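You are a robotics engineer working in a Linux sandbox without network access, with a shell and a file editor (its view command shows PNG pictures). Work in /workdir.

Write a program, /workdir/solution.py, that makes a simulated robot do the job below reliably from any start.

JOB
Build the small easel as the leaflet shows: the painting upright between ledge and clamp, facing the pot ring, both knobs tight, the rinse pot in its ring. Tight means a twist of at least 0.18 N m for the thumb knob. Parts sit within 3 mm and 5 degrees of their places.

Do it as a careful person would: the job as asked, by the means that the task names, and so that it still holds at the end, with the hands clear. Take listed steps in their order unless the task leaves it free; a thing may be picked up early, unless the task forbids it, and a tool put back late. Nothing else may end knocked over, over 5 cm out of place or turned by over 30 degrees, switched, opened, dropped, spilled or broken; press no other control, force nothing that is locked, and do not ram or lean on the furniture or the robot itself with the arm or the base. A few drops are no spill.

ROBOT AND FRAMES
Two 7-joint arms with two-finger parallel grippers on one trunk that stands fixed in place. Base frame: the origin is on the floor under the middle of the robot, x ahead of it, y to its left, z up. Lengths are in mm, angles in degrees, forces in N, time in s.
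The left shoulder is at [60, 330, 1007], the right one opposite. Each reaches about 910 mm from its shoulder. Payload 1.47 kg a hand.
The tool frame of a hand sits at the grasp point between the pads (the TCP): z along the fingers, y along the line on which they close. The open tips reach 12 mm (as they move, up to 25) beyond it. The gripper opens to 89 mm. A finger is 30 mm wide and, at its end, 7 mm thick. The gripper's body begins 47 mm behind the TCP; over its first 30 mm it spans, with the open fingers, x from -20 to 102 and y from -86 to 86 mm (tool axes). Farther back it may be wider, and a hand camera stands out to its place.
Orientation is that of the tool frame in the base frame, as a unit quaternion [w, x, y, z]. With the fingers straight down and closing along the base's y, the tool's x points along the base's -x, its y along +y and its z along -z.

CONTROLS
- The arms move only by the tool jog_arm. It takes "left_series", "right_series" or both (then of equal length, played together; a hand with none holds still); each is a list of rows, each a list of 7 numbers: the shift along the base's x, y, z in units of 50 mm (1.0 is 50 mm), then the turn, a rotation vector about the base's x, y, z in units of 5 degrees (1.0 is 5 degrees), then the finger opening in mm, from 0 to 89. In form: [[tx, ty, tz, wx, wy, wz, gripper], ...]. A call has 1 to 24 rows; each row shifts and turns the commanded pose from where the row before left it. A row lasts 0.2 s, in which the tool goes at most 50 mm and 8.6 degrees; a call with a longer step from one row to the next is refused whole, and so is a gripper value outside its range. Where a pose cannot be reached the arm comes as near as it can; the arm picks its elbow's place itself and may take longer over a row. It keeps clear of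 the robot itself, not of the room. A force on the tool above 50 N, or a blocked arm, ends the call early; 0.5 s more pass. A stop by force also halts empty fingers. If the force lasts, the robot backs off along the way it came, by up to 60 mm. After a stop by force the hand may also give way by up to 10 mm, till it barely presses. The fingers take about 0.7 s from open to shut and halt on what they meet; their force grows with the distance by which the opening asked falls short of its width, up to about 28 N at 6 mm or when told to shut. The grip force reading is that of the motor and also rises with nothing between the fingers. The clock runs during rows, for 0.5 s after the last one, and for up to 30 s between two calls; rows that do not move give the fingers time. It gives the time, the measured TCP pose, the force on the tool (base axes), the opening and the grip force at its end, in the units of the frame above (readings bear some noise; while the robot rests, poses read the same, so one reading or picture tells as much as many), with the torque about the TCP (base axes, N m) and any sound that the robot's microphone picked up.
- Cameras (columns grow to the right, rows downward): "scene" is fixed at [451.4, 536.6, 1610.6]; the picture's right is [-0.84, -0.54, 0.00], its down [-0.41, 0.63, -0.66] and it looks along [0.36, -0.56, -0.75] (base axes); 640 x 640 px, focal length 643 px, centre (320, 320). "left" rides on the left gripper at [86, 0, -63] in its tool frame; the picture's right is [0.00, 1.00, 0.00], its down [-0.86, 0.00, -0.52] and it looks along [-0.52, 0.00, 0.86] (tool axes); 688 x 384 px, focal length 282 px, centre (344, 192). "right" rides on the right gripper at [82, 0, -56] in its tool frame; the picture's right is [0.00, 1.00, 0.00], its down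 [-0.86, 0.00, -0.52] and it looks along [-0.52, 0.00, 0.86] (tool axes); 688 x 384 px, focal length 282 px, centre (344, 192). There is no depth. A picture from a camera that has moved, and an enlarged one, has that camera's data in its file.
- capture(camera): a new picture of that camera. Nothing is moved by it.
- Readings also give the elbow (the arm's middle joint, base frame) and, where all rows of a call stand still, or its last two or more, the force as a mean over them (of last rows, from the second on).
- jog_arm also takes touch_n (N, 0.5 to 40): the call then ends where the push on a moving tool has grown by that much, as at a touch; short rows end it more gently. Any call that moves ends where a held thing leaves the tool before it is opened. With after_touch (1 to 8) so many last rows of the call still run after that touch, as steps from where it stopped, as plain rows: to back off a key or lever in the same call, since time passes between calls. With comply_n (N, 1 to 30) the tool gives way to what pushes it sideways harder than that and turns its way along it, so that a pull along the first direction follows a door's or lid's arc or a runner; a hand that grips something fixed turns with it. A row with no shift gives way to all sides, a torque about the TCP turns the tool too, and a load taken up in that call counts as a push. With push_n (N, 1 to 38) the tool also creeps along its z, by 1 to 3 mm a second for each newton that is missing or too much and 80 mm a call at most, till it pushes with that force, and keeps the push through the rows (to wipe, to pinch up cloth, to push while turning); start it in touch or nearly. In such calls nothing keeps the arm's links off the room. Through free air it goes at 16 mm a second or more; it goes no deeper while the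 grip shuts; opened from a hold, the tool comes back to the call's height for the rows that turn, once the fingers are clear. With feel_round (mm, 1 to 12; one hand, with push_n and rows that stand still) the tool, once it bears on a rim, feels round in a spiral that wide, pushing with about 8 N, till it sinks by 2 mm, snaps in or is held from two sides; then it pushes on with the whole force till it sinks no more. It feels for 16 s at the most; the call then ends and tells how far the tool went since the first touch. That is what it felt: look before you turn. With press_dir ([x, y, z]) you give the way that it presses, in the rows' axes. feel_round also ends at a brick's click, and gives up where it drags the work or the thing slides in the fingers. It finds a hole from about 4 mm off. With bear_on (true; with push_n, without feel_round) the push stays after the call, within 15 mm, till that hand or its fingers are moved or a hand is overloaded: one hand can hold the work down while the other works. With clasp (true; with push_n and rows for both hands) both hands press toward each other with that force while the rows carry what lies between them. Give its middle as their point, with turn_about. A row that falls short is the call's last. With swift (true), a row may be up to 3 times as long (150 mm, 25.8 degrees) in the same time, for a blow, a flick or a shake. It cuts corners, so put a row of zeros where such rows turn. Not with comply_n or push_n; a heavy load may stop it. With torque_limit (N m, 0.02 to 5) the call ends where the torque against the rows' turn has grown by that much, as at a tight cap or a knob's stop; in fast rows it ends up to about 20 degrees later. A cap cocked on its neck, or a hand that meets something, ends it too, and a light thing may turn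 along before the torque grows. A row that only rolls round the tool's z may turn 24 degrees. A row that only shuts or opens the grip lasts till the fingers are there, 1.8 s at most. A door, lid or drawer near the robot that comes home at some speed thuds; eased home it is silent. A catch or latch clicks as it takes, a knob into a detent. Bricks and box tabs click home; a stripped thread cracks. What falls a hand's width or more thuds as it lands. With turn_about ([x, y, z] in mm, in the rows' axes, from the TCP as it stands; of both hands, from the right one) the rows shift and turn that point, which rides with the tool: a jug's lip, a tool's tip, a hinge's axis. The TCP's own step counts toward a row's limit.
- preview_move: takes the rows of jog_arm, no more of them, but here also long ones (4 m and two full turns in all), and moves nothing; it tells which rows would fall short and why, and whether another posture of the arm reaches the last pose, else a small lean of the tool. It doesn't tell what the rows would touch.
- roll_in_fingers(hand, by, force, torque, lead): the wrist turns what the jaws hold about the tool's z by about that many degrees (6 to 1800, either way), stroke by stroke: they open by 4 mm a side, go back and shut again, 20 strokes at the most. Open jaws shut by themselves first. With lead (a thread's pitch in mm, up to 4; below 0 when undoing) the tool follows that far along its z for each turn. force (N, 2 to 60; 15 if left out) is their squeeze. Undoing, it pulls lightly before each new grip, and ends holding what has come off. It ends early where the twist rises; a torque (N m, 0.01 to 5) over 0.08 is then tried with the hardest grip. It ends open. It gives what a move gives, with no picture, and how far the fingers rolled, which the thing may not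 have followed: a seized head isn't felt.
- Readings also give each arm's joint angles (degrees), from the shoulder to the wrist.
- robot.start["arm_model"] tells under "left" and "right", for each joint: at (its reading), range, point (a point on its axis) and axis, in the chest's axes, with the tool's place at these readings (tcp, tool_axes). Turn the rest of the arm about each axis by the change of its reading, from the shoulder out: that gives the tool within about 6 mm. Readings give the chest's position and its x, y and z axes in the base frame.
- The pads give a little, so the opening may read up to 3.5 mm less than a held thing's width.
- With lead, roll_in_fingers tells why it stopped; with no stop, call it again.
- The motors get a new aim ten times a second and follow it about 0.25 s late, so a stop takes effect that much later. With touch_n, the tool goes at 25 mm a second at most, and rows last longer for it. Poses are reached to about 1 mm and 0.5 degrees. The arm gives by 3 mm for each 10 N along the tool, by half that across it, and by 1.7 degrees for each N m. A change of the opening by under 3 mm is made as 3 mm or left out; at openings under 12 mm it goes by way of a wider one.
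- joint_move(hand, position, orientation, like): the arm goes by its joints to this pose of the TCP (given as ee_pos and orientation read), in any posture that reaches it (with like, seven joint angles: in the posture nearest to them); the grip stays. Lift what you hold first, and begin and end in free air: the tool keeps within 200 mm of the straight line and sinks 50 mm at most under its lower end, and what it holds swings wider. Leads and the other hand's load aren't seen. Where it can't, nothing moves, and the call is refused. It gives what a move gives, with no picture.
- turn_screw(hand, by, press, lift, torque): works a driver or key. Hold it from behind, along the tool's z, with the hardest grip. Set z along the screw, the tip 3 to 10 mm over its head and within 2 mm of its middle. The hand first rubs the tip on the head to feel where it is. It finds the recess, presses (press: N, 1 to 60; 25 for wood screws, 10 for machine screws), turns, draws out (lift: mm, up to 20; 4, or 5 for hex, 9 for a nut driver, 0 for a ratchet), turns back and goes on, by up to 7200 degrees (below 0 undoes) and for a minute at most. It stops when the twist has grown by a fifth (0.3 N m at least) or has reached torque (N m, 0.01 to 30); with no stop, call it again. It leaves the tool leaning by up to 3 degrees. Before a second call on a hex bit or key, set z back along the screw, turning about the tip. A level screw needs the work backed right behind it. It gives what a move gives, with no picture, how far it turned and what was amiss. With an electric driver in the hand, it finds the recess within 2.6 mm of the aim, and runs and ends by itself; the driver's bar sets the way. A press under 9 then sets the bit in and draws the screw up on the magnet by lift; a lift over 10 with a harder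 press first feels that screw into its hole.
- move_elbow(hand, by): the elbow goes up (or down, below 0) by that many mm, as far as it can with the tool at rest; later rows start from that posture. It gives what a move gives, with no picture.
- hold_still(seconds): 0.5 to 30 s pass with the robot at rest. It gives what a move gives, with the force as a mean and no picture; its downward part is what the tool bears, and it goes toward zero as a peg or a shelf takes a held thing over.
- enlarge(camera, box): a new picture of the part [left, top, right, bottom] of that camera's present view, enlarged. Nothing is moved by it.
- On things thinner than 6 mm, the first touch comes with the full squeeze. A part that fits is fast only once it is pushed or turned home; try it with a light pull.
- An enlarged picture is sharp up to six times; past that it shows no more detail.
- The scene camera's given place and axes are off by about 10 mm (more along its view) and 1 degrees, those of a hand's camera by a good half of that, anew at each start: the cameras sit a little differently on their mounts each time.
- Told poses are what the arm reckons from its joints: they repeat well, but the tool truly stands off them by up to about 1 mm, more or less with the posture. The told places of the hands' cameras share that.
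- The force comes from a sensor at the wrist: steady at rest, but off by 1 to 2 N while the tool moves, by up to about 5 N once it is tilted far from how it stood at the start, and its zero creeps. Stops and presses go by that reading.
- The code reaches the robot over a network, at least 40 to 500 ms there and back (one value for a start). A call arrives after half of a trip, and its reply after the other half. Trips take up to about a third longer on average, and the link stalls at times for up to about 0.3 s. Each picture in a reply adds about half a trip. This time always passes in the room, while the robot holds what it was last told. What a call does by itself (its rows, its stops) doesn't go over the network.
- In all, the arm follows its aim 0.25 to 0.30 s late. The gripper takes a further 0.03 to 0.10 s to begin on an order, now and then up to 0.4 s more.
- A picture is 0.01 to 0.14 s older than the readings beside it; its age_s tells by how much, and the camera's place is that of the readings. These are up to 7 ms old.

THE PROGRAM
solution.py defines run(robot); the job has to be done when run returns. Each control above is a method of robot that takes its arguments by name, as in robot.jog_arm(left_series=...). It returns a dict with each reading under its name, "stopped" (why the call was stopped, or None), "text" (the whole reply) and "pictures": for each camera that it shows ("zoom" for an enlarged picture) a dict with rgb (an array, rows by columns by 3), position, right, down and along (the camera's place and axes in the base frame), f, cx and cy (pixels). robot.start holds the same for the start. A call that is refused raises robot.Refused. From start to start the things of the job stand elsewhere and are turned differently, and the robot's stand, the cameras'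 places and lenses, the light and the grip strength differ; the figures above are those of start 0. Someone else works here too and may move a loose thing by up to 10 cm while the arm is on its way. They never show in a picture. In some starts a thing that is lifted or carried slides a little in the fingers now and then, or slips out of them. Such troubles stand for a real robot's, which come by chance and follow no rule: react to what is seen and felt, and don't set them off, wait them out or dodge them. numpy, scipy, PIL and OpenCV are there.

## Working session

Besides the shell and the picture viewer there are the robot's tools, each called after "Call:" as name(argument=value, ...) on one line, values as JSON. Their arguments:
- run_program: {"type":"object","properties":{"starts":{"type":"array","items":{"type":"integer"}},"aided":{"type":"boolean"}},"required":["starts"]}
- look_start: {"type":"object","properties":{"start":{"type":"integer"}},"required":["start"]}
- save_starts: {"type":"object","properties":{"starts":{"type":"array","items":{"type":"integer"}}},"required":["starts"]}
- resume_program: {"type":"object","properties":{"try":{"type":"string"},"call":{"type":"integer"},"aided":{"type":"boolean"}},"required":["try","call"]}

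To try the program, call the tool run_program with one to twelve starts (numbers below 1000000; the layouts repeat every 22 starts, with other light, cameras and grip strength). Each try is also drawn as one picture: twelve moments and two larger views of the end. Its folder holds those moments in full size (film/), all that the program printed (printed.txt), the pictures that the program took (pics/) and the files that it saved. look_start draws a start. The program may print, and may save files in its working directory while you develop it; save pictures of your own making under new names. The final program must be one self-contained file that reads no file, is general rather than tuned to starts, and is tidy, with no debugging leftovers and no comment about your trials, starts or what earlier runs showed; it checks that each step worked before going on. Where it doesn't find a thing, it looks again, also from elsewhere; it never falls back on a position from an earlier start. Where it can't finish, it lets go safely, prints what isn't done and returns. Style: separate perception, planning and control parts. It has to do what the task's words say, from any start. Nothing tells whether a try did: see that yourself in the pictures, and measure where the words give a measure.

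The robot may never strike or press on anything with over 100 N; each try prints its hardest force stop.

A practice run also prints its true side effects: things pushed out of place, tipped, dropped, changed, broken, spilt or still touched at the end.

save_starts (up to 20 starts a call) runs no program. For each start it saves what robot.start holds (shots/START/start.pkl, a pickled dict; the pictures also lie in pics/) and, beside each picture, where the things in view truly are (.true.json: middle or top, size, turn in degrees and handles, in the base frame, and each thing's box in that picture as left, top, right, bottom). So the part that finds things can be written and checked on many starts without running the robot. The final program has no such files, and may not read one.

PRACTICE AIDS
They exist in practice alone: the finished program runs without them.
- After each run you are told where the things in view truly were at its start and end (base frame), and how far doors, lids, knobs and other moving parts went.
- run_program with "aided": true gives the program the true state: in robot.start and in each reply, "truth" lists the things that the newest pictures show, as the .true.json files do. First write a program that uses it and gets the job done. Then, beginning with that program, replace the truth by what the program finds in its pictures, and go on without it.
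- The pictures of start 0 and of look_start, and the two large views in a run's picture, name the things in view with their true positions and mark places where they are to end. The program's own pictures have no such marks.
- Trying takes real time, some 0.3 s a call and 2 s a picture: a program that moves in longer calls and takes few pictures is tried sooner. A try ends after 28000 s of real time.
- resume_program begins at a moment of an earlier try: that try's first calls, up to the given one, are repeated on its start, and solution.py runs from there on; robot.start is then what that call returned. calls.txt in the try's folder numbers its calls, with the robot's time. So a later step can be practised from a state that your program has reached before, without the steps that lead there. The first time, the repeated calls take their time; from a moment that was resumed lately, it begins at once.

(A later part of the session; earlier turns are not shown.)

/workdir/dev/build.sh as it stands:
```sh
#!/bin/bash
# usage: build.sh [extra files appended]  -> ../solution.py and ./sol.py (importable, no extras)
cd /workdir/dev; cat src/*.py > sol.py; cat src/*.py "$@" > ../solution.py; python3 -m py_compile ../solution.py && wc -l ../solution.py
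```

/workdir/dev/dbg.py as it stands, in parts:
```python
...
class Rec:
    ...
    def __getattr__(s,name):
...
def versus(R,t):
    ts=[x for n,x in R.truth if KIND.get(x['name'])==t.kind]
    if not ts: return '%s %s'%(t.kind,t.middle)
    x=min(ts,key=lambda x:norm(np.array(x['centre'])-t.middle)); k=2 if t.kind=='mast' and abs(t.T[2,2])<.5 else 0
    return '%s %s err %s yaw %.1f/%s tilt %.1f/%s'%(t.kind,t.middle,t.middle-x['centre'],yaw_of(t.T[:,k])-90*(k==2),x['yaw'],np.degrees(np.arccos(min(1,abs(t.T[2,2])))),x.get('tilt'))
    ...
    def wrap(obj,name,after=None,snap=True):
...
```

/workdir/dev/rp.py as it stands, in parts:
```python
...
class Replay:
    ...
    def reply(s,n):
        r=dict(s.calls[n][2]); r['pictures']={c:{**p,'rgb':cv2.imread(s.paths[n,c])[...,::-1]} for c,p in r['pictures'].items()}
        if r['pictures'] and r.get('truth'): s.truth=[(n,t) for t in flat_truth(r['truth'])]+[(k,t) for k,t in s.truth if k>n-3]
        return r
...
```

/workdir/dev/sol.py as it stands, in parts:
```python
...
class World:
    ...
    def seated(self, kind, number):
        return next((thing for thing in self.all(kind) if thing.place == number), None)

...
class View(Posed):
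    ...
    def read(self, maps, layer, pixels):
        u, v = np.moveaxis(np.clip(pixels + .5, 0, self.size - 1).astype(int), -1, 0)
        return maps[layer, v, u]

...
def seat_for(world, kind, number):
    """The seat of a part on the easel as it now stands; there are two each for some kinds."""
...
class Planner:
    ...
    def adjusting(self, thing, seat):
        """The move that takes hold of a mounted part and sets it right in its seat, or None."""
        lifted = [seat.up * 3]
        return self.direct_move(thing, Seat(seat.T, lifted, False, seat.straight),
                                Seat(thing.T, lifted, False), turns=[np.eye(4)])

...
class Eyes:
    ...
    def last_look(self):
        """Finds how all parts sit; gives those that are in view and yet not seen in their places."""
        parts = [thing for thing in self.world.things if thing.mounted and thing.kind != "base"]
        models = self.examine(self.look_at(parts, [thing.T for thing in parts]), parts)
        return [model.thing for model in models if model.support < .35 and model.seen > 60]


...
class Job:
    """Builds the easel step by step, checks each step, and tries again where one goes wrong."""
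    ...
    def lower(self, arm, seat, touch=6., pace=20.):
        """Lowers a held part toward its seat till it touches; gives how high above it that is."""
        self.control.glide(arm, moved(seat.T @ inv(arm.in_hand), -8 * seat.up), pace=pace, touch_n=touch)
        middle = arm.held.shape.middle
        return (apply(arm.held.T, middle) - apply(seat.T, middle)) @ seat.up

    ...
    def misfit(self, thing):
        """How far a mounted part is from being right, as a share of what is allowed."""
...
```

```bash
cd /workdir/dev; cat src/70_job.py
```

```text
# ======================================================================================
# The job
# ======================================================================================
STEPS = [("mast", 0), ("mast", 1), ("spacer", 0), ("spacer", 1), ("ledge", 0), ("painting", 0),
         ("clamp", 0), ("rail", 0), ("knob", 0), ("knob", 1), ("pot", 0)]
KNOB_TORQUE = .27       # N m
KNOB_TRAVEL = 1800      # a knob turns at least this far down its stud
ATTEMPTS = 8


class Job:
    """Builds the easel step by step, checks each step, and tries again where one goes wrong."""

    def __init__(self, robot):
        self.control = Control(robot)
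        self.world, self.planner = self.control.world, self.control.planner
        self.eyes = Eyes(self.control)
        self.tight = set()      # the numbers of the knobs that are

    def pick(self, move):
        """Takes hold of a part on the table; gives the pose to lift it to."""
        arm, thing, control = move.arm, move.thing, self.control
        opening = move.hook or move.grasp.width + OPEN_TO_PICK
        control.go(arm, move.pick.postures[0], self.planner.route_balls(arm, move.pick))
        control.grip(arm, opening)
        planned = thing.T
        self.eyes.before_pick(arm, thing)
        if max(apart(planned @ move.grasp.T, thing.T @ move.grasp.T)) > 9:
            raise Trouble(f"the {thing.kind} lies elsewhere")
        above, *down, grasp, _, lifted = thing.T @ inv(planned) @ move.pick.poses
        descent = down[:3] if move.hook else [down[0], grasp]
        control.glide(arm, *descent, touch_n=8)
        there = apart(arm.T, descent[-1])[0] < 4 and self.eyes.between_fingers(arm, thing)
        if there and move.hook:
            control.glide(arm, *down[3:], grasp, pace=4)
            thing.T = grasp @ inv(move.grasp.T)
        if not (there and control.close_on(arm, thing, move.grasp)):
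            control.grip(arm, opening)
            if there and move.hook:     # lets the painting settle back with its stand
                control.glide(arm, *down[:1:-1], pace=4)
                thing.T = planned
            control.glide(arm, above, pace=8)
            raise Trouble(f"the {thing.kind} could not be gripped")
        return lifted

    def lower(self, arm, seat, touch=6., pace=20.):
        """Lowers a held part toward its seat till it touches; gives how high above it that is."""
        self.control.glide(arm, moved(seat.T @ inv(arm.in_hand), -8 * seat.up), pace=pace, touch_n=touch)
        middle = arm.held.shape.middle
        return (apply(arm.held.T, middle) - apply(seat.T, middle)) @ seat.up

    def withdraw(self, move):
        """Opens the hand and takes it away from a seat."""
        arm, opening = move.arm, OPEN_TO_PICK if move.seat.on_table else OPEN_TO_LEAVE
        self.control.release(arm, move.grasp.width + opening)
        self.control.glide(arm, moved(arm.T, move.place.out), pace=12)

    def put_down(self, move):
        """Sets a held part on the table."""
        arm = move.arm
        self.control.go(arm, move.place.postures[0], self.planner.route_balls(arm, move.place))
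        self.control.glide(arm, moved(move.seat.T @ inv(arm.in_hand), Z * 30), pace=10)
        self.lower(arm, move.seat)
        self.withdraw(move)
        move.thing.T = move.seat.T

    def empty_hand(self, arm):
        """Sets what a hand holds on a free part of the table."""
        move = self.planner.putting_down(arm)
        if not move:
            raise Trouble(f"no room to put the {arm.held.kind} down")
        self.put_down(move)

    def place_base(self):
        """Sets the base where both arms reach all along the masts; tells whether it is there."""
        base = self.world.one("base")
        moves = (self.planner.direct_move(base, Seat(T)) for T in self.planner.working_places(base)[:40:8])
        carry = next(filter(None, moves), None)
        move = carry or self.planner.towing(base)
        if not move:
            raise Trouble("the base cannot be reached")
        lifted = self.pick(move)
        if carry:
            self.control.glide(move.arm, lifted, pace=8)
            self.put_down(move)
        else:
            self.control.glide(move.arm, move.place.poses[-3], pace=5)
            self.withdraw(move)
        base.T, base.place = flat(base.T), 0
        views = [self.eyes.whole(move.arm.name), self.eyes.whole("scene")]
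        if not (self.eyes.relocate(base, views, 30) or self.eyes.relocate(base, views, 130)):
            raise Trouble("the base is not where it was set down")
        return carry and max(apart(base.T, move.seat.T)) < 12

    def line_up(self, arm, seat_now):
        """Brings a held part exactly over its seat, which may have shifted; gives that seat."""
        for _ in range(3):
            self.eyes.before_placing(arm, entry_of(arm.held, seat_now()))
            seat = seat_now()
            above = moved(seat.T @ inv(arm.in_hand), seat.way[0])
            change = max(apart(arm.T, above))
            if change > 25:
                raise Trouble(f"the {arm.held.kind} is far from where it should be")
            self.control.glide(arm, above, pace=6)
            if change < 3.5:
                break
        return seat

    def feel_for_stud(self, arm, seat):
        """Sets a knob on its stud here and there till the stud enters it; tells whether it did."""
        def height_at(spot):
            aim = Seat(seat.T @ shift(*spot), seat.way)
            self.control.glide(arm, moved(arm.T, seat.up * 4),
                               moved(aim.T @ inv(arm.in_hand), seat.way[-1]), pace=4)
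            return self.lower(arm, aim, touch=4, pace=1.5)
        on_tip = height_at(X * 3.5)
        spots = grid((-2.5, -2.5), (2.6, 2.6), .25, 0)
        chance = np.exp(-(spots ** 2).sum(1) / 2)
        for _ in range(12):
            if height_at(spots[chance.argmax()]) < on_tip - 1.5:
                return True
            landed = apply(inv(seat.T), arm.held.T[:3, 3]) * [1, 1, 0]
            chance *= 1 - .8 * np.exp(-(norm(spots - landed, axis=1) / .7) ** 4)
        return False

    def insert(self, arm, seat_now):
        """Lines a held part up with its seat and lowers it home."""
        kind, control = arm.held.kind, self.control
        for attempt in range(4):
            seat = self.line_up(arm, seat_now)
            way = [moved(seat.T @ inv(arm.in_hand), v) for v in seat.way]
            control.glide(arm, way[-1], pace=6)
            home = self.feel_for_stud(arm, seat) if kind == "knob" else self.lower(arm, seat) < 5
            if not home and attempt > 1 and kind not in ("knob", "painting"):
                control.rows(arm, [np.zeros(7)] * 8, push_n=8, feel_round=4, press_dir=(-seat.up).tolist())
                home = self.lower(arm, seat, 10) < 5
            if home:
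                return
            control.glide(arm, moved(arm.T, seat.up * 4), *way[::-1], pace=8)
        raise Trouble(f"the {kind} does not go into its place")

    def tighten(self, arm, travel):
        """Screws a knob down; tells whether the twist rose, and not before it had turned that far."""
        arm.held = None
        for _ in range(6):
            reply = self.control.call("roll_in_fingers", hand=arm.name, by=1080, lead=1, torque=KNOB_TORQUE)
            travel -= reply["fingers rolled"]
            if reply["stopped"] and ("twist" not in reply["stopped"] or travel <= 0):
                return "twist" in reply["stopped"]
        return False

    def leave(self, move, number, travel=0):
        """Finishes a part that is down in its seat, lets go of it and looks how it sits."""
        arm, thing = move.arm, move.thing
        if thing.kind == "clamp":   # with its holes' front walls on the masts it cannot tip back
            self.control.glide(arm, moved(arm.T, thing.T[:3, 1] * 2.8), pace=1)
        if thing.kind == "knob" and self.tighten(arm, travel):
            self.tight.add(number)
        self.withdraw(move)
        thing.T, thing.place = seat_for(self.world, thing.kind, number).T, number
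        if not self.eyes.after_placing(arm, thing):
            self.world.things.remove(thing)
            raise Trouble(f"the {thing.kind} is not seen in its place")

    def bring(self, kind, number):
        """Brings a part into its seat, or nearer to that."""
        world, control = self.world, self.control
        seat, move = seat_for(world, kind, number), None
        for arm in world.arms.values():
            if arm.held:    # a painting is safer in the hand than on its edge
                move = self.planner.placing(arm, seat) if kind == "painting" else None
                move or self.empty_hand(arm)
        loose = [thing for thing in world.all(kind) if not thing.mounted]
        if not loose:
            raise Trouble(f"no {kind} is to be seen")
        move = move or self.planner.next_move(loose, seat)
        arm = move.arm
        if not move.seat.on_table:
            lookout = self.planner.watching(move)
            control.go(world.arms[OTHER[arm.name]], REST if lookout is None else lookout)
        if move.pick:
            control.glide(arm, self.pick(move), pace=10)
        if move.seat.on_table:
            return self.put_down(move)
        control.go(arm, move.place.postures[0], self.planner.route_balls(arm, move.place))
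        self.insert(arm, lambda: seat_for(world, kind, number).turned(inv(seat.T) @ move.seat.T))
        return self.leave(move, number, KNOB_TRAVEL)

    def adjust(self, thing):
        """Takes hold of a mounted part again and sets it right, if a hand can get at it."""
        number, control = thing.place, self.control
        move = self.planner.adjusting(thing, seat_for(self.world, thing.kind, number))
        if not move:
            return
        arm, lookout = move.arm, self.planner.watching(move)
        control.go(self.world.arms[OTHER[arm.name]], REST if lookout is None else lookout)
        control.grip(arm, move.grasp.width + OPEN_TO_LEAVE)
        control.go(arm, move.pick.postures[-1], self.planner.route_balls(arm, move.pick))
        control.glide(arm, thing.T @ move.grasp.T, touch_n=8)
        if not control.close_on(arm, thing, move.grasp):
            self.withdraw(move)
            self.world.things.remove(thing)
            raise Trouble(f"the {thing.kind} could not be gripped again")
        if thing.kind != "knob":
            control.glide(arm, moved(arm.T, move.seat.way[0]), pace=3)
            control.glide(arm, moved(move.seat.T @ inv(arm.in_hand), move.seat.way[0]), pace=5, touch_n=10)
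            self.lower(arm, move.seat)
        self.leave(move, number)

    def misfit(self, thing):
        """How far a mounted part is from being right, as a share of what is allowed."""
        seat, middle = seat_for(self.world, thing.kind, thing.place), pose(thing.shape.middle)
        off = step_between(np.eye(4), inv(seat.T @ middle) @ thing.T @ middle)
        if thing.kind in ("knob", "pot"):
            off[5] = 0
        if thing.kind == "knob" and thing.place not in self.tight:
            return np.inf
        return max(norm(off[:3]) / (5 if thing.kind == "mast" else 3), norm(off[3:]) / 5)

    def mount(self, kind, number):
        """Does one step of the leaflet, or a part of it; tells whether the next step can follow."""
        if not self.world.seated(kind, number):
            self.bring(kind, number)
        thing = self.world.seated(kind, number)
        for _ in range(2):
            if thing and self.misfit(thing) > .85:
                self.adjust(thing)
        return thing and self.misfit(thing) < 2

    def recover(self, kind=None, number=None):
        """After a trouble: gets the hands clear, and finds the parts that were lost."""
        near = None
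        for arm in self.world.arms.values():
            thing = arm.held
            if arm.lost_hold():
                self.control.release(arm, arm.held_gap + OPEN_TO_LEAVE)
                if thing.kind == "base":
                    thing.T, thing.place = flat(thing.T), 0
                else:
                    near = thing.middle
                    self.world.things.remove(thing)
            away = self.planner.escape(arm)
            if away is not None:
                self.control.glide(arm, moved(arm.T, away), touch_n=10)
            if arm.held and arm.held.kind == "base":
                self.empty_hand(arm)
                thing.place = 0
        if any(kind in kinds for kinds in self.world.missing()) and not self.world.seated(kind, number):
            self.tight.discard(number if kind == "knob" else None)
            self.eyes.find_on_easel(kind, number)
        self.eyes.find_missing(near)

    def persist(self, step, *arguments):
        """Repeats a step till it is done; tells whether it was."""
        troubled = False
        for _ in range(ATTEMPTS):
            try:
                if troubled:
                    self.recover(*arguments)
                troubled = False
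                if step(*arguments):
                    return True
            except Trouble as trouble:
                print("Trouble:", trouble)
                troubled = True
        return False

    def build(self):
        """Does the steps in their order, then checks them all; gives those that are not done."""
        if not self.persist(self.place_base):
            return STEPS
        for k, step in enumerate(STEPS):
            if not self.persist(self.mount, *step):
                return STEPS[k:]
        try:
            for thing in self.eyes.last_look():
                self.world.things.remove(thing)
        except Trouble as trouble:
            print("Trouble:", trouble)
        return [step for step in STEPS
                if not self.persist(self.mount, *step) or self.misfit(self.world.seated(*step)) > 1]

    def clear_hands(self):
        """Sets down whatever the hands still hold and takes them away from the work."""
        for arm in self.world.arms.values():
            if arm.held:
                self.empty_hand(arm)
        for arm in self.world.arms.values():
            self.control.go(arm, REST)
        return True

    def run(self):
        try:
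            self.eyes.survey()
            left = self.build()
        except Trouble as trouble:
            print("Trouble:", trouble)
            left = STEPS
        clear = self.persist(self.clear_hands)
        if left or not clear:
            print("Not done:", ", ".join([kind for kind, _ in left] + ["hands clear"] * (not clear)))
        else:
            print("The easel is built.")


def run(robot):
    Job(robot).run()
```

```bash
cd /workdir/dev; cat dbg.py; echo ------; cat f2.py; echo ------; cat fake.py; echo -----; cat rp.py
```

```text
# ---------------- dev wrapper ----------------
import pickle, os, time, traceback, builtins
np.set_printoptions(precision=1, suppress=True, linewidth=200)
KIND={'easel base':'base','easel mast':'mast','spacer block':'spacer','canvas ledge':'ledge','balloon painting':'painting','canvas clamp':'clamp','head rail':'rail','rinse pot':'pot','thumb knob':'knob','canvas stand':'stand'}
OPT={}
def flat_truth(tr):
    if isinstance(tr,dict):
        if 'things' in tr: return tr['things']
        return [t for v in tr.values() for t in flat_truth(v)]
    return list(tr or [])
class Rec:
    def __init__(s,robot,n=0):
        s.r=robot; s.start=robot.start; s.Refused=robot.Refused; s.n=n; s.log=open('log.txt','w'); s.f=open('rec.pkl','wb'); s.truth=[]; s.t=0
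        s.keep('start',{},robot.start)
    def keep(s,name,k,r):
        d={a:b for a,b in r.items() if a!='pictures'}; d['pictures']={c:{a:(b if a!='rgb' else np.shape(b)) for a,b in p.items()} for c,p in (r.get('pictures') or {}).items()}
        pickle.dump(('call',s.n,name,k,d),s.f); s.f.flush()
        if r.get('pictures') and r.get('truth'):
            new=flat_truth(r['truth']); s.truth=[(s.n,t) for t in new]+[(n,t) for n,t in s.truth if n>s.n-3]
    def say(s,*a): builtins.print(*a,file=s.log); s.log.flush()
    def __getattr__(s,name):
        def call(**k):
            if name=='roll_in_fingers' and OPT.get('skip_roll'): return dict(stopped='skipped torque',text='')
            try: r=getattr(s.r,name)(**k)
            except s.Refused as e: s.say('  REFUSED',name,np.array(k.get('like',0)),np.array(k.get('position',0)),str(e)[:200]); raise
            s.n+=1; s.keep(name,k,r); s.t=r.get('time',s.t)
            h=k.get('hand') or ('left' if 'left_series' in k else 'right')
            a={a:(b if not a.endswith('series') else (len(b),np.round(np.sum(b,0)*[50,50,50,5,5,5,1/len(b)],1).tolist())) for a,b in k.items() if a not in('like','orientation','position','press_dir')}
            if name in('capture','enlarge'): s.say(' ',s.n,name,k['camera']); return r
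            extra=[l[:260] for l in r['text'].split('\n') if not l.startswith(('left_','right_','time','chest','stopped')) and 'joints allow' not in l and l.strip()][:4]
            s.say(' ',s.n,name[:5],h[0],*[b if x.endswith('series') else f'{x}={b}' for x,b in a.items() if x!='hand'],np.array(k['like']).round() if 'like' in k else '','dq%.0f'%np.abs(np.array(k['like'])-r[h+'_joint angles']).max() if 'like' in k else '','t=%.0f'%s.t,'p',r.get(h+'_ee_pos'),'F',r.get(h+'_wrist_force'),'g',r.get(h+'_finger_gap'),('STOP '+r['stopped'][:110]) if r['stopped'] else '',extra or '')
            return r
        return call
def state_of(j):
    w=j.world
    return dict(arms={h:{k:(v if k!='held' else None) for k,v in a.__dict__.items()} for h,a in w.arms.items()},things=[(t.kind,t.T.copy(),t.place) for t in w.things],
        held={h:(w.things.index(a.held) if a.held in w.things else None) for h,a in w.arms.items()},world={k:v for k,v in w.__dict__.items() if k not in('arms','things')},gaps=dict(j.control.asked_gap),used=j.eyes.used,
        first={c:{**p,'rgb':np.shape(p['rgb'])} for c,p in j.eyes.first_pictures.items()})
def job_from(st,robot):
    w=World({}); w.__dict__.update(st['world'])
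    for h,d in st['arms'].items():
        a=Arm.__new__(Arm); a.__dict__.update(d); w.arms[h]=a
    for k,T,p in st['things']:
        t=Thing(k,T.copy()); t.place=p; w.things.append(t)
    for h,i in st['held'].items(): w.arms[h].held=None if i is None else w.things[i]
    c=Control.__new__(Control); c.robot=robot; c.world=w; c.planner=Planner(w); c.asked_gap=dict(st['gaps'])
    e=Eyes.__new__(Eyes); e.control,e.world,e.planner,e.used=c,w,c.planner,st['used']; e.first_pictures={k:{**p,'rgb':np.zeros(p['rgb'],np.uint8)} for k,p in st['first'].items()}
    j=Job.__new__(Job); j.control,j.world,j.planner,j.eyes=c,w,c.planner,e
    return j
def versus(R,t):
    ts=[x for n,x in R.truth if KIND.get(x['name'])==t.kind]
    if not ts: return '%s %s'%(t.kind,t.middle)
    x=min(ts,key=lambda x:norm(np.array(x['centre'])-t.middle)); k=2 if t.kind=='mast' and abs(t.T[2,2])<.5 else 0
    return '%s %s err %s yaw %.1f/%s tilt %.1f/%s'%(t.kind,t.middle,t.middle-x['centre'],yaw_of(t.T[:,k])-90*(k==2),x['yaw'],np.degrees(np.arccos(min(1,abs(t.T[2,2])))),x.get('tilt'))
def instrument(j,R):
    global print, fit
    def print(*a): builtins.print(*a); R.say('!!',*a)
    plain=fit; last=[]
    def fit(views,models,*a,**k):
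        plain(views,models,*a,**k); last[:]=models
    def enc(a):
        return ('arm',a.name) if isinstance(a,Arm) else ('thing',j.world.things.index(a)) if isinstance(a,Thing) else ('val',a)
    def wrap(obj,name,after=None,snap=True):
        f=getattr(obj,name)
        def g(*a,**k):
            if snap: pickle.dump(('state',R.n,name,[enc(x) for x in a],state_of(j)),R.f); R.f.flush()
            t=time.process_time()
            if name in('mount','place_base','recover','find_missing'): R.say('==',name,*[x for x in a],'call',R.n,'t=%.0f'%R.t)
            r=f(*a,**k)
            if after: R.say('#',name,after(r,*a),'cpu %.1f'%(time.process_time()-t))
            return r
        setattr(obj,name,g)
    sup=lambda: ' '.join('%s:%.2f/%d'%(m.thing.kind[:3],m.support,m.seen) for m in last)
    W=j.world
    wrap(j.eyes,'survey',lambda r:'edge %s '%W.table_edge+' '.join('%s %s'%(c,step_between(np.eye(4),E)) for c,E in W.lens_errors.items())+''.join('\n#    %s q %.2f'%(versus(R,t),getattr(t,'quality',0)) for t in W.things))
    wrap(j.eyes,'find_missing',lambda r,*a:W.missing())
    wrap(j.eyes,'before_pick',lambda r,arm,t:versus(R,t))
    wrap(j.eyes,'before_placing',lambda r,arm,p:versus(R,arm.held)+' | '+sup())
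    wrap(j.eyes,'after_placing',lambda r,arm,t:'%s %s | %s | misfit %.2f %s'%(r,versus(R,t),sup(),j.misfit(t),step_between(np.eye(4),inv(seat_for(W,t.kind,t.place).T@pose(t.shape.middle))@t.T@pose(t.shape.middle))))
    wrap(j,'mount'); wrap(j,'place_base',lambda r:'%s %s'%(r,versus(R,W.one('base')))); wrap(j,'recover')
    wrap(j,'lower',lambda r,arm,seat,*a:'height %.1f lateral %s'%(r,apply(inv(seat.T),arm.held.T[:3,3])[:2]),False)
    wrap(j.planner,'next_move',lambda m,*a:'%s %s cost %.1f table %s hook %s toolz %s -> %s'%(m.arm.name,m.thing.middle,m.cost,m.seat.on_table,m.hook,m.pick.poses[0][:3,2].round(2).tolist(),m.place.poses[0][:3,2].round(2).tolist()),False)
def run(robot):
    if 'resume' in OPT:
        n,st=pickle.load(open(OPT['resume'],'rb')); R=Rec(robot,n); j=job_from(st,R); j.control.note(robot.start); j.eyes.survey=lambda: None
    else: R=Rec(robot); j=Job(R)
    instrument(j,R)
    try: (OPT.get('main') or Job.run)(j)
    except Exception:
        R.say(traceback.format_exc()); builtins.print(traceback.format_exc()[-500:])
    import resource; R.say('END t=%.0f cpu %.0f mem %d'%(R.t,time.process_time(),resource.getrusage(0).ru_maxrss//1024))
------
# job logic on the kinematic fake, vision stubbed
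import sys; from fake import *
import traceback
class Eyes0:
    def __init__(s,c,n): s.world=c.world; s.n=n
    def survey(s):
        s.world.things=world_of(s.n).things+[Thing('leaflet',shift(865,200,740)@turn(Z,-90))]; s.world.unseen=[]; s.world.one('base').place=0
    def __getattr__(s,k): return lambda *a,**kw: True
def main(n):
    f=Fake(n); f.roll_in_fingers=lambda **k: f.reply(stopped='torque'); j=Job(f); j.eyes=Eyes0(j.control,n); out=[]
    co=j.control.close_on; rel=j.control.release
    def close_on(arm,thing,grasp): f.width[arm.name]=grasp.width; return co(arm,thing,grasp)
    def release(arm,gap): f.width[arm.name]=0; return rel(arm,gap)
    j.control.close_on=close_on; j.control.release=release
    pk=j.pick
    def pick(m):
        out.append('%s%s%s:%s%.0f'%(m.thing.kind[:3],'>' if m.seat.on_table else '','^%.0f'%np.degrees(np.arccos(unit(m.pick.poses[-1][:3,3]-m.pick.poses[-3][:3,3])[2])) if m.hook else '',m.arm.name[0],m.cost)); return pk(m)
    rl=j.planner.relay
    def relay(thing,seat):
        t=time.time(); m=rl(thing,seat); out.append('[relay %s %.0fs]'%(thing.kind,time.time()-t))
        if not m:
            P=j.planner; print('NO RELAY',n,thing.kind,thing.middle,j.world.one('base').T[:2,3],yaw_of(j.world.one('base').T[:,0]),{a.name:(len(P.options(a,thing,Seat(thing.T),P.grasps(thing))),len(P.options(a,thing,seat,P.grasps(thing)))) for a in j.world.arms.values()}); raise KeyError
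        return m
    j.planner.relay=relay
    wy=j.planner.way
    def way(arm,goal,refused=()):
        t=time.time(); r=wy(arm,goal,refused)
        if r is None:
            print('NOWAY',n,arm.name,arm.held and arm.held.kind,arm.q,goal,arm.T[:3,3],arm.T[:3,2],arm.forward(goal)[0][:3,3],j.planner.room(arm,np.array([arm.q,goal])),'%.0fs'%(time.time()-t))
            pickle.dump((j.world,arm.name,goal),open(f'/tmp/noway{n}.pkl','wb'))
        return r
    j.planner.way=way
    j.pick=pick; t=time.time()
    try: j.run()
    except KeyError: pass
    except Exception: print(traceback.format_exc()[-900:])
    print(n,j.world.one('base').T[:2,3],round(yaw_of(j.world.one('base').T[:,0])),*out,'calls',f.n,'sim %.0f real %.0f'%(f.t,time.time()-t),flush=True)
for n in map(int,sys.argv[1:]): main(n)
------
# kinematic stand-in for the robot, for offline checks of plans
from off import *
class Fake:
    class Refused(Exception): pass
    def __init__(s,n):
        s.start=pickle.load(open(f'/workdir/shots/{n}/start.pkl','rb')); s.w=world_of(n); s.t=0; s.n=0
        s.gap={h:89. for h in HANDS}; s.start['truth']=truth(n); s.width={h:0 for h in HANDS}
    def reply(s,**k):
        r=dict(stopped=None,text='',time=s.t,pictures=s.start['pictures'],truth=s.start['truth']); s.n+=1
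        for h,a in s.w.arms.items():
            T=a.forward(a.q)[0]; x,y,z,w=Rotation.from_matrix(T[:3,:3]).as_quat()
            r.update({h+'_ee_pos':T[:3,3],h+'_orientation':[w,x,y,z],h+'_joint angles':a.q.copy(),h+'_finger_gap':max(s.gap[h],s.width[h]),h+'_wrist_force':[0,0,0],h+'_ft_torque':[0,0,0]})
        r.update(k); return r
    def joint_move(s,hand,position,orientation,like):
        a=s.w.arms[hand]; s.t+=1.2+np.abs(a.q-like).max()/70; a.q=np.array(like); return s.reply()
    def jog_arm(s,left_series=None,right_series=None,**k):
        for h,rows in(('left',left_series),('right',right_series)):
            a=s.w.arms[h]
            for r in rows or []:
                T=a.forward(a.q)[0]; G=pose(T[:3,3]+np.array(r[:3])*50,twist(np.r_[0,0,0,np.array(r[3:6])*5])[:3,:3]@T[:3,:3])
                q,ok=a.follow(a.q[None],G); a.q=q[0]; s.gap[h]=r[6]; s.t+=max(.2,norm(r[:3])*2 if 'touch_n' in k else 0)
                if not ok[0]: print('jog falls short',h,a.q)
        s.t+=.6; return s.reply()
    def capture(s,camera): return s.reply()
    def hold_still(s,seconds): s.t+=seconds; return s.reply()
-----
# replay of recorded tries
import sys,glob,pickle,numpy as np,cv2,time
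sys.path.insert(0,'/workdir/dev')
exec(open('/workdir/dev/sol.py').read()+open('/workdir/dev/dbg.py').read())
def load(run):
    d=glob.glob(f'/workdir/runs/{run}')[0]; f=open(d+'/rec.pkl','rb'); calls={}; states=[]
    while True:
        try: x=pickle.load(f)
        except Exception: break
        if x[0]=='call': calls[x[1]]=x[2:]
        else: states.append(x[1:])
    files=sorted(glob.glob(d+'/pics/*.png')); later=[p for p in files if not p.split('/')[-1].startswith('000')]
    need=[(n,c) for n in sorted(calls) if n>min(calls) for c in calls[n][2]['pictures']]
    later=later[-len(need):] if len(later)>len(need) and min(calls)>0 else later
    paths=dict(zip(need,later)); paths.update({(0,c):f'{d}/pics/000_{c}.png' for c in('scene','left','right')})
    return calls,states,paths
class Replay:
    class Refused(Exception): pass
    def __init__(s,rec,n): s.calls,_,s.paths=rec; s.n=n; s.truth=[]; s.start=s.reply(n) if n==0 else s.calls[n][2]
    def reply(s,n):
        r=dict(s.calls[n][2]); r['pictures']={c:{**p,'rgb':cv2.imread(s.paths[n,c])[...,::-1]} for c,p in r['pictures'].items()}
        if r['pictures'] and r.get('truth'): s.truth=[(n,t) for t in flat_truth(r['truth'])]+[(k,t) for k,t in s.truth if k>n-3]
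        return r
    def __getattr__(s,name):
        def call(**k):
            s.n+=1; assert s.calls[s.n][0]==name,(s.n,s.calls[s.n][0],name); return s.reply(s.n)
        return call
def at(rec,name,n):
    """job, robot and arguments at the entry of a recorded method"""
    n,_,args,st=min((x for x in rec[1] if x[1]==name),key=lambda x:abs(x[0]-n))
    R=Replay(rec,n); j=job_from(pickle.loads(pickle.dumps(st)),R)
    return j,R,[j.world.arms[v] if k=='arm' else j.world.things[v] if k=='thing' else v for k,v in args]
def spy(j):
    views=[]; w,c=j.eyes.whole,j.eyes.close_up
    def keep(f):
        def g(*a):
            v=f(*a)
            if v not in views: views.append(v)
            return v
        return g
    j.eyes.whole,j.eyes.close_up=keep(w),keep(c); return views
def draw(v,things,scale=1):
    im=cv2.resize(v.rgb.astype(np.uint8),None,fx=scale,fy=scale,interpolation=cv2.INTER_CUBIC)
    for t in things:
        scr=[b for o in things if o is not t for b in solids_of(o.shape,o.T)]
        seen=in_sight(v,t.shape,t.T,scr)
        for u in v.project(outline(t.shape.edges[seen],t.T,v.T[:3,3])[0])[0]:
            u=(u+.5)*scale; cv2.circle(im,(int(u[0]),int(u[1])),1,(0,255,0),-1)
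    return im
def montage(ims,n,path,size=None):
    if size: ims=[cv2.resize(i,(int(i.shape[1]*size/i.shape[0]),size),interpolation=cv2.INTER_AREA) for i in ims]
    rows=[np.hstack([np.pad(i,((0,max(x.shape[0] for x in ims[k:k+n])-i.shape[0]),(0,0),(0,0))) for i in ims[k:k+n]]) for k in range(0,len(ims),n)]
    W=max(r.shape[1] for r in rows); cv2.imwrite(path,np.vstack([np.pad(r,((0,0),(0,W-r.shape[1]),(0,0))) for r in rows])[...,::-1])
def pics(rec,ns,path='/tmp/a.png',n=3,size=384): montage([cv2.imread(p)[...,::-1] for (k,c),p in rec[2].items() if k in ns],n,path,size)
def save_state(rec,name,n,path='/workdir/dev/st.pkl'):
    n,_,args,st=min((x for x in rec[1] if x[1]==name),key=lambda x:abs(x[0]-n)); pickle.dump((n,st),open(path,'wb')); return n
```

```bash
cd /workdir/dev; export OMP_NUM_THREADS=1 OPENBLAS_NUM_THREADS=1
python3 - <<'E'
import re
s=open('f2.py').read()
s=s.replace("    def __getattr__(s,k): return lambda *a,**kw: True","    def last_look(s): return []\n    def __getattr__(s,k): return lambda *a,**kw: True")
s=s.replace("f.roll_in_fingers=lambda **k: f.reply(stopped='torque'); j=Job(f);","f.roll_in_fingers=lambda **k: f.reply(stopped='twist',**{'fingers rolled':2200}); j=Job(f); j.feel_for_stud=lambda arm,seat: j.lower(arm,seat)<5;")
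s=s.replace("    j.pick=pick; t=time.time()","""    lv=j.leave
    def leave(m,number,travel=0):
        if m.thing.kind=='knob': out.append('J7=%.0f'%(m.arm.q[6]*m.arm.sense))
        lv(m,number,travel)
        if 'adj' in os.environ: out.append('adj+' if j.planner.adjusting(m.thing,seat_for(j.world,m.thing.kind,number)) else 'ADJ-')
    j.leave=leave
    j.pick=pick; t=time.time()""").replace("import traceback","import traceback,os")
open('f2.py','w').write(s)
s=open('dbg.py').read()
s=s.replace("return dict(stopped='skipped torque',text='')","return {'stopped':'skipped twist','text':'','fingers rolled':2200}")
s=s.replace("j.control,j.world,j.planner,j.eyes=c,w,c.planner,e","j.control,j.world,j.planner,j.eyes=c,w,c.planner,e; j.tight=set(st.get('tight',()))")
s=s.replace("gaps=dict(j.control.asked_gap),","gaps=dict(j.control.asked_gap),tight=set(j.tight),")
s=s.replace("''.join('\\n#    %s q %.2f'%(versus(R,t),getattr(t,'quality',0)) for t in W.things)","''.join('\\n#    %s'%versus(R,t) for t in W.things)")
s=s.replace("    wrap(j,'mount');","""    wrap(j.eyes,'between_fingers',lambda r,arm,t:'%s %s'%(r,sup()))
    wrap(j.eyes,'find_on_easel',lambda r,k,n:'%s %s %s'%(k,n,W.seated(k,n) and versus(R,W.seated(k,n))))
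    wrap(j.eyes,'last_look',lambda r:'%s | %s'%([t.kind for t in r],sup())+''.join('\\n#    %s misfit %.2f'%(versus(R,t),j.misfit(t)) for t in W.things if t.mounted and t.kind!='base'))
    wrap(j,'adjust',lambda r,t:t.kind); wrap(j,'feel_for_stud',lambda r,*a:r,False); wrap(j,'tighten',lambda r,*a:r,False)
    wrap(j,'mount');""")
s=s.replace("if name in('mount','place_base','recover','find_missing')","if name in('mount','place_base','recover','find_missing','adjust')")
s=s.replace("wrap(j,'lower',lambda r,arm,seat,*a:","wrap(j,'lower',lambda r,arm,seat,*a:")
s=s.replace("('thing',j.world.things.index(a)) if isinstance(a,Thing)","('thing',j.world.things.index(a)) if isinstance(a,Thing) and a in j.world.things")
open('dbg.py','w').write(s)
E
./build.sh dbg.py; cat off.py
(adj=1 python3 f2.py 0 1 2 3 4 5 6 7 8 9 > /tmp/f2a.txt 2>&1 &) ; adj=1 python3 f2.py 10 11 12 13 14 15 16 17 18 19 > /tmp/f2b.txt 2>&1; sleep 20; cat /tmp/f2a.txt /tmp/f2b.txt
```

```text
2425 ../solution.py
# offline helpers: worlds from saved truth
import pickle, json, numpy as np, time
from sol import *
import sol
np.set_printoptions(precision=1, suppress=True, linewidth=170)
KIND={'easel base':'base','easel mast':'mast','spacer block':'spacer','canvas ledge':'ledge','balloon painting':'painting','canvas clamp':'clamp','head rail':'rail','rinse pot':'pot','thumb knob':'knob'}
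def thing_from_truth(t):
    k=KIND[t['name']]; sh=SHAPES[k]; c=np.array(t['centre'],float)
    R=turn(Z,t['yaw'])
    if k=='mast': T=shift(c[0],c[1],TABLE_Z)@turn(Z,t['yaw']+90)@sh.rests[0]
    else: T=shift(c[0],c[1],TABLE_Z+(8 if k=='painting' else 0))@R@sh.rests[0]
    return Thing(k,T)
def truth(n):
    out=[]
    for cam in('scene','left','right'):
        for t in json.load(open(f'/workdir/shots/{n}/pics/000_{cam}.true.json'))['things']:
            if t['name'] in KIND and not any(o['name']==t['name'] and o['centre']==t['centre'] for o in out): out.append(t)
    return out
def qpose(r,h):
    q=r[h+'_orientation']; return pose(r[h+'_ee_pos'],Rotation.from_quat([*q[1:],q[0]]).as_matrix())
def campose(p):
    u,_,vt=np.linalg.svd(np.array([p['right'],p['down'],p['along']]).T); return pose(p['position'],u@vt)
def world_of(n):
    s=pickle.load(open(f'/workdir/shots/{n}/start.pkl','rb')); arms={}
    for h in HANDS:
        T=qpose(s,h); a=Arm(h,s['arm_model'][h],s['chest position'],inv(T)@campose(s['pictures'][h])); a.q=np.array(s[h+'_joint angles']); a.T=T; arms[h]=a
    w=World(arms); w.things=[thing_from_truth(t) for t in truth(n)]
    for p in w.all('painting'): w.things.append(Thing('stand',p.T@shift(z=-8)))
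    return w
import glob, cv2
def load_survey(path):
    d=pickle.load(open(path,'rb')); s=d['start']; arms={}; first={x['cam']:x for x in d['shots'][:3]}
    for h in HANDS: arms[h]=Arm(h,s['arm_model'][h],s['chest position'],inv(first[h]['T'][h])@campose(first[h]['pic']))
    w=World(arms); return w,d['shots']
def view_of(w,x):
    for h,a in w.arms.items(): a.q,a.T,a.gap=x['q'][h],x['T'][h],x['gap'][h]
    return View(x['pic'],x['cam'],w)
def draw(v,things,im=None,scale=1):
    im=cv2.resize(v.rgb.astype(np.uint8),None,fx=scale,fy=scale,interpolation=cv2.INTER_CUBIC) if im is None else im
    for t in things:
        scr=[b for o in things if o is not t for b in solids_of(o.shape,o.T)]
        seen=in_sight(v,t.shape,t.T,scr)
        for u in v.project(outline(t.shape.edges[seen],t.T,v.T[:3,3])[0])[0]:
            u=(u+.5)*scale; cv2.circle(im,(int(u[0]),int(u[1])),1 if scale>1.4 else 0,(0,255,0),-1)
    return im
def montage(ims,n,path,size=None):
    if size: ims=[cv2.resize(i,(int(i.shape[1]*size/i.shape[0]),size),interpolation=cv2.INTER_AREA) for i in ims]
    H=max(i.shape[0] for i in ims); W=max(i.shape[1] for i in ims); out=np.zeros((H*-(-len(ims)//n),W*n,3),np.uint8)
    for k,i in enumerate(ims): out[k//n*H:k//n*H+i.shape[0],k%n*W:k%n*W+i.shape[1]]=i
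    cv2.imwrite(path,out[...,::-1])
def world_from(state):
    w=World({})
    for h,d in state['arms'].items():
        a=Arm.__new__(Arm); a.__dict__.update(d); w.arms[h]=a
    for k,T,m in state['things']:
        t=Thing(k,T.copy()); t.mounted=m; w.things.append(t)
    for h,i in state['held'].items(): w.arms[h].held=None if i is None else w.things[i]
    return w
def shots_of(run): return pickle.load(open(f'/workdir/runs/{run}/shots.pkl','rb'))
The easel is built.
0 [605. -74.] 25 bas>:l4 mas:r2 adj+ mas:l4 adj+ spa:l2 adj+ spa:l3 adj+ led:l5 adj+ pai^30:r8 adj+ cla:r1 adj+ rai:r2 adj+ kno:l1 J7=-52 adj+ kno:l1 J7=-60 adj+ [relay pot 5s] pot>:l1 pot:r1 adj+ calls 187 sim 333 real 31
NOWAY 1 right pot [ 34.7  70.5  19.3  54.7  38.2  -4.3 -57.6] [ -11.6   56.1   15.3   68.6   48.    75.9 -120. ] [711.7 231.7 848. ] [ 0.6  0.7 -0.5] [ 697.5 -158.7  849. ] [36.  24.9] 5s
The easel is built.
1 [ 605. -116.] 30 bas>:r1 mas:l2 adj+ mas:r2 adj+ spa:l2 adj+ spa:r2 adj+ led:l5 adj+ pai^14:r4 adj+ cla:r1 adj+ rai:r2 adj+ kno:l2 J7=-60 adj+ [relay knob 1s] kno>:l2 kno:l2 J7=-70 adj+ pot:r4 adj+ calls 193 sim 340 real 37
The easel is built.
2 [ 605. -104.] 30 bas>:l2 mas:l2 adj+ mas:r2 adj+ spa:l2 adj+ spa:r2 adj+ led:l5 adj+ pai^18:r5 adj+ cla:r1 adj+ rai:r2 adj+ kno:l2 J7=-60 adj+ kno:l1 J7=-70 adj+ pot:r5 adj+ calls 182 sim 326 real 27
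The easel is built.
3 [ 605. -104.] 25 bas>:r2 mas:l2 adj+ mas:r2 adj+ spa:l2 adj+ spa:l2 adj+ led:l5 adj+ pai^14:r4 adj+ cla:r1 adj+ rai:r2 adj+ kno:l2 J7=-52 adj+ kno:l1 J7=-62 adj+ [relay pot 5s] pot>:l1 pot:r2 adj+ calls 191 sim 336 real 36
The easel is built.
4 [ 605. -104.] 20 bas>:r1 mas:r2 adj+ mas:l3 adj+ spa:l2 adj+ spa:l2 adj+ led:l5 adj+ pai^26:r7 adj+ cla:r1 adj+ rai:r2 adj+ kno:l3 J7=-47 adj+ kno:l3 J7=-55 adj+ pot:r4 adj+ calls 174 sim 305 real 24
The easel is built.
5 [605. -92.] 30 bas>:r1 mas:l2 adj+ mas:r2 adj+ spa:l2 adj+ spa:l2 adj+ led:l5 adj+ pai^10:r4 adj+ cla:r1 adj+ rai:r2 adj+ kno:l1 J7=-57 adj+ kno:l1 J7=-67 adj+ [relay pot 4s] pot>:l1 pot:r2 adj+ calls 191 sim 336 real 36
NOWAY 6 right None [ -48.5   10.3   15.8  126.8   74.6  107.3 -137.5] [  52.5   79.1  -34.5   43.4  138.4   33.2 -112.5] [ 481.9 -309.5 1055.9] [0.2 1.  0.1] [715.1 250.2 839.8] [64.4 21.8] 1s
The easel is built.
6 [605. -92.] 25 bas>:r2 mas:r2 adj+ mas:l5 adj+ spa:l2 adj+ spa:r2 adj+ led:l5 adj+ pai:r7 adj+ cla:r1 adj+ rai:r2 adj+ kno:l2 J7=-52 adj+ kno:l5 J7=-60 adj+ pot:r6 adj+ calls 188 sim 332 real 27
The easel is built.
7 [605. -86.] 20 bas>:r1 mas:r2 adj+ mas:l3 adj+ spa:l2 adj+ spa:l2 adj+ led:l5 adj+ pai^18:r5 adj+ cla:r1 adj+ rai:r2 adj+ kno:l2 J7=-137 adj+ kno:l1 J7=-55 adj+ [relay pot 5s] pot>:l1 pot:r2 adj+ calls 187 sim 326 real 39
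The easel is built.
8 [605. -92.] 25 bas>:l2 mas:l2 adj+ mas:r2 adj+ spa:l2 adj+ spa:l2 adj+ led:l5 adj+ pai:r10 adj+ cla:r1 adj+ rai:r2 adj+ kno:l2 J7=-52 adj+ kno:l1 J7=-63 adj+ [relay pot 6s] pot>:l1 pot:r1 adj+ calls 192 sim 339 real 34
NOWAY 9 right None [ -63.5   12.6   39.3  131.1   76.8   97.2 -140. ] [ 53.4  75.  -25.5  44.4 -67.4  17.5 102.5] [ 491.  -257.9 1033.1] [0.2 1.  0.1] [710.6 241.9 844. ] [115.3  31.2] 7s
The easel is built.
9 [605. -98.] 30 bas>:l1 mas:l2 adj+ mas:r2 adj+ spa:l2 adj+ spa:r2 adj+ led:l5 adj+ pai^14:r4 adj+ cla:r1 adj+ rai:r2 adj+ kno:l1 J7=-57 adj+ kno:l2 J7=-45 adj+ pot:r5 adj+ calls 184 sim 329 real 40
The easel is built.
10 [605. -86.] 20 bas>:r1 mas:r2 adj+ mas:l3 adj+ spa:l2 adj+ spa:l2 adj+ led:l5 adj+ pai:r6 adj+ cla:r1 adj+ rai:r2 adj+ kno:l2 J7=-47 adj+ kno:l1 J7=-55 adj+ pot:r6 adj+ calls 170 sim 301 real 24
The easel is built.
11 [605. -86.] 25 bas>:l3 mas:r2 adj+ mas:l5 adj+ spa:l2 adj+ spa:r2 adj+ led:l6 adj+ pai^30:r8 adj+ cla:r1 adj+ rai:r2 adj+ kno:l2 J7=-52 adj+ kno:l1 J7=-60 adj+ [relay pot 6s] pot>:l1 pot:r1 adj+ calls 193 sim 348 real 36
The easel is built.
12 [605. -86.] 25 bas>:r3 bas>:r1 mas:l2 adj+ mas:r2 adj+ spa:l2 adj+ spa:r2 adj+ led:l5 adj+ pai:r7 adj+ cla:r1 adj+ rai:r2 adj+ kno:l2 J7=-52 adj+ kno:l1 J7=-60 adj+ [relay pot 5s] pot>:l1 pot:r1 adj+ calls 197 sim 349 real 33
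The easel is built.
13 [595. -98.] 25 bas>:r2 mas:r2 adj+ mas:l3 adj+ spa:l2 adj+ spa:r2 adj+ led:l5 adj+ pai:r8 adj+ cla:r1 adj+ rai:r2 adj+ kno:l2 J7=-55 adj+ [relay knob 1s] kno>:l2 kno:l2 J7=-62 adj+ [relay pot 5s] pot>:l1 pot:r2 adj+ calls 206 sim 363 real 34
NOWAY 14 right None [ -14.6    6.5  -21.5  123.1   67.   104.4 -135. ] [ 55.3  82.1 -45.6  46.2 -23.8  -4.9  72.5] [ 478.3 -338.6 1040.5] [ 0.2  1.  -0.2] [729.7 235.2 844. ] [44.  31.2] 5s
The easel is built.
14 [605. -98.] 25 bas>:r3 bas>:r2 mas:l2 adj+ mas:r2 adj+ spa:l2 adj+ spa:l2 adj+ led:l5 adj+ pai^22:r6 adj+ cla:r1 adj+ rai:r2 adj+ kno:l2 J7=-52 adj+ kno:l1 J7=-63 adj+ pot:r6 adj+ calls 189 sim 330 real 30
The easel is built.
15 [605. -92.] 20 bas>:r1 mas:r2 adj+ mas:l3 adj+ spa:l2 adj+ spa:r2 adj+ led:l5 adj+ pai:r6 adj+ cla:r1 adj+ rai:r2 adj+ kno:l2 J7=-47 adj+ kno:l1 J7=-55 adj+ pot:r5 adj+ calls 170 sim 305 real 23
The easel is built.
16 [605. -80.] 25 bas>:r1 mas:l2 adj+ mas:r2 adj+ spa:l2 adj+ spa:r2 adj+ led:l5 adj+ pai^26:r7 adj+ cla:r1 adj+ rai:r2 adj+ kno:l2 J7=-50 adj+ kno:l1 J7=-37 adj+ pot:r5 adj+ calls 178 sim 317 real 25
The easel is built.
17 [ 605. -110.] 25 bas>:l3 mas:l2 adj+ mas:r2 adj+ spa:l2 adj+ spa:l2 adj+ led:l5 adj+ pai^22:r6 adj+ cla:r1 adj+ rai:r2 adj+ kno:l2 J7=-55 adj+ kno:l1 J7=-65 adj+ [relay pot 5s] pot>:l1 pot:r1 adj+ calls 194 sim 344 real 37
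The easel is built.
18 [605. -80.] 25 bas>:r2 mas:l2 adj+ mas:r2 adj+ spa:l2 adj+ spa:r2 adj+ led:l5 adj+ pai^26:r7 adj+ cla:r1 adj+ rai:r2 adj+ kno:l2 J7=-52 adj+ kno:l1 J7=-60 adj+ [relay pot 5s] pot>:l1 pot:r2 adj+ calls 193 sim 347 real 35
The easel is built.
19 [ 605. -104.] 30 bas>:r1 mas:l2 adj+ mas:r2 adj+ spa:l2 adj+ spa:r2 adj+ led:l5 adj+ pai:r12 adj+ cla:r1 adj+ rai:r2 adj+ kno:l2 J7=-60 adj+ kno:l1 J7=-70 adj+ [relay pot 5s] pot>:l1 pot:r2 adj+ calls 190 sim 337 real 33
```

```bash
cd /workdir/dev; export OMP_NUM_THREADS=1 OPENBLAS_NUM_THREADS=1; cat t9.py; echo ----; cat t10.py; echo; ls /workdir/runs | tail -30; for r in 014_start1 014_start7 014_start13 014_start0; do echo $r; grep -E "^(!!|==)" /workdir/runs/$r/log.txt | tail -8 | cut -c1-150; done
```

```text
from rp import *
ims=[]; rows=[]
def views_in(rec,j,lo,hi):
    R=Replay(rec,0); q={}
    for n in sorted(rec[0]):
        name,k,d=rec[0][n]; 
        for a in j.world.arms.values(): a.held=None
        j.control.note(d)
        if name=='capture' and lo<=n<=hi:
            r=R.reply(n); yield n,j.eyes.whole(k['camera'],r['pictures'][k['camera']]),flat_truth(r.get('truth'))
if __name__=='__main__':
  for r in('014_start1','014_start7','014_start13','014_start0','013_start12','013_start6'):
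    rec=load(r); st=[x for x in rec[1] if x[1]=='before_pick'][0]; j=job_from(st[3],None); pot=j.world.one('pot'); c=0
    for n,v,tr in views_in(rec,j,0,330):
        if n>30 and n<305: continue
        P=pot.middle[None]+Z*25
        if not v.shows(P,25)[0] or not v.is_free(v.project(P)[0])[0]: continue
        t=v.tints()[None]; ring=lambda r,z: np.median(v.read(t,0,v.project(apply(pot.T,[r*heading(a)+Z*z for a in range(0,360,30)]))[0]),0)
        px,d=v.project(P); e=unit(v.T[:3,3]-P[0])
        m=on_table(pot,3,3); f=judge([v],m,[])
        rows.append(np.r_[ring(22,50),ring(12,50)]); print(r,n,v.camera,'d %.0f el %.2f'%(d[0],e[2]),*[np.round(x,2).tolist() for x in (ring(22,50).astype(float),ring(12,50).astype(float))],'sup %.2f'%m.support)
        h=int(45*v.f/d[0]); u=px[0].astype(int); im=np.pad(v.rgb.astype(np.uint8),((h,h),(h,h),(0,0)))[u[1]:u[1]+2*h,u[0]:u[0]+2*h]; ims.append(cv2.resize(im,(160,160),interpolation=cv2.INTER_CUBIC))
  rows=np.array(rows); print(rows.mean(0).round(2).tolist(),rows.std(0).round(2).tolist())
  montage(ims,12,'/tmp/a.png')
----
from t9 import *
rec=load('014_start0'); j,R,a=at(rec,'before_pick',352); ims=[]
k=Thing('knob',shift(526,366,758)@turn(X,180)); k2=Thing('knob',shift(716,224,740))
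for n,v,tr in views_in(rec,j,286,354):
  for t in (k,k2):
    if t is k2 and n>314: continue
    P=t.middle[None]
    if not v.shows(P,25)[0] or not v.is_free(v.project(P)[0])[0]: continue
    m=on_table(t,3,3); f=judge([v],m,[]); T=m.T
    tt=v.tints()[None]; ring=lambda r,z: np.median(v.read(tt,0,v.project(apply(T,[r*heading(a)+Z*z for a in range(0,360,30)]))[0]),0).astype(float).round(2).tolist()
    px,d=v.project(P); print(n,v.camera,t is k,ring(6.5,0 if t is k else 18),'%.2f'%m.support)
    h=int(30*v.f/d[0]); u=px[0].astype(int); s=400//(2*h)+1; im=np.pad(draw(v,[Thing('knob',T)],s),((h*s,h*s),(h*s,h*s),(0,0)))[s*u[1]:s*(u[1]+2*h),s*u[0]:s*(u[0]+2*h)]; ims.append(cv2.resize(im,(300,300),interpolation=cv2.INTER_AREA))
for n,c in((322,'zoom'),(362,'zoom'),(337,'zoom')): ims.append((255*(cv2.imread(rec[2][n,c])[...,::-1]/255)**.5).astype(np.uint8))
montage(ims[:-3],6,'/tmp/a.png'); montage(ims[-3:],3,'/tmp/b.png')

007_start16
007_start18
008_start0
008_start1
008_start2
008_start3
009_start10
009_start11
009_start12
009_start13
009_start14
009_start15
009_start4
009_start5
009_start6
009_start7
009_start8
009_start9
010_start6
011_start6
012_start6
013_start12
013_start6
014_start0
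014_start1
014_start13
014_start7
015_start0
016_start0
017_start0
014_start1
== find_missing None call 128 t=260
== mount mast 0 call 138 t=276
!! Trouble: the mast is not where it was
== recover call 144 t=293
== find_missing None call 144 t=293
== mount mast 0 call 153 t=308
!! Trouble: the mast is not where it was
!! Not done: mast, mast, spacer, spacer, ledge, painting, clamp, rail, knob, knob, pot
014_start7
== find_missing None call 402 t=1048
== mount pot 0 call 412 t=1066
!! Trouble: the pot is not where it was
== recover call 417 t=1083
== find_missing None call 417 t=1083
== mount pot 0 call 436 t=1115
!! Trouble: the pot is not where it was
!! Not done: pot
014_start13
== find_missing None call 395 t=1059
== mount pot 0 call 414 t=1091
!! Trouble: the pot is not where it was
== recover call 418 t=1107
== find_missing None call 418 t=1107
== mount pot 0 call 428 t=1125
!! Trouble: the pot is not where it was
!! Not done: pot
014_start0
== find_missing None call 454 t=1033
== mount knob 1 call 474 t=1070
!! Trouble: no knob is to be seen
== recover call 474 t=1070
== find_missing None call 474 t=1070
== mount knob 1 call 493 t=1111
!! Trouble: no knob is to be seen
!! Not done: knob, pot
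```

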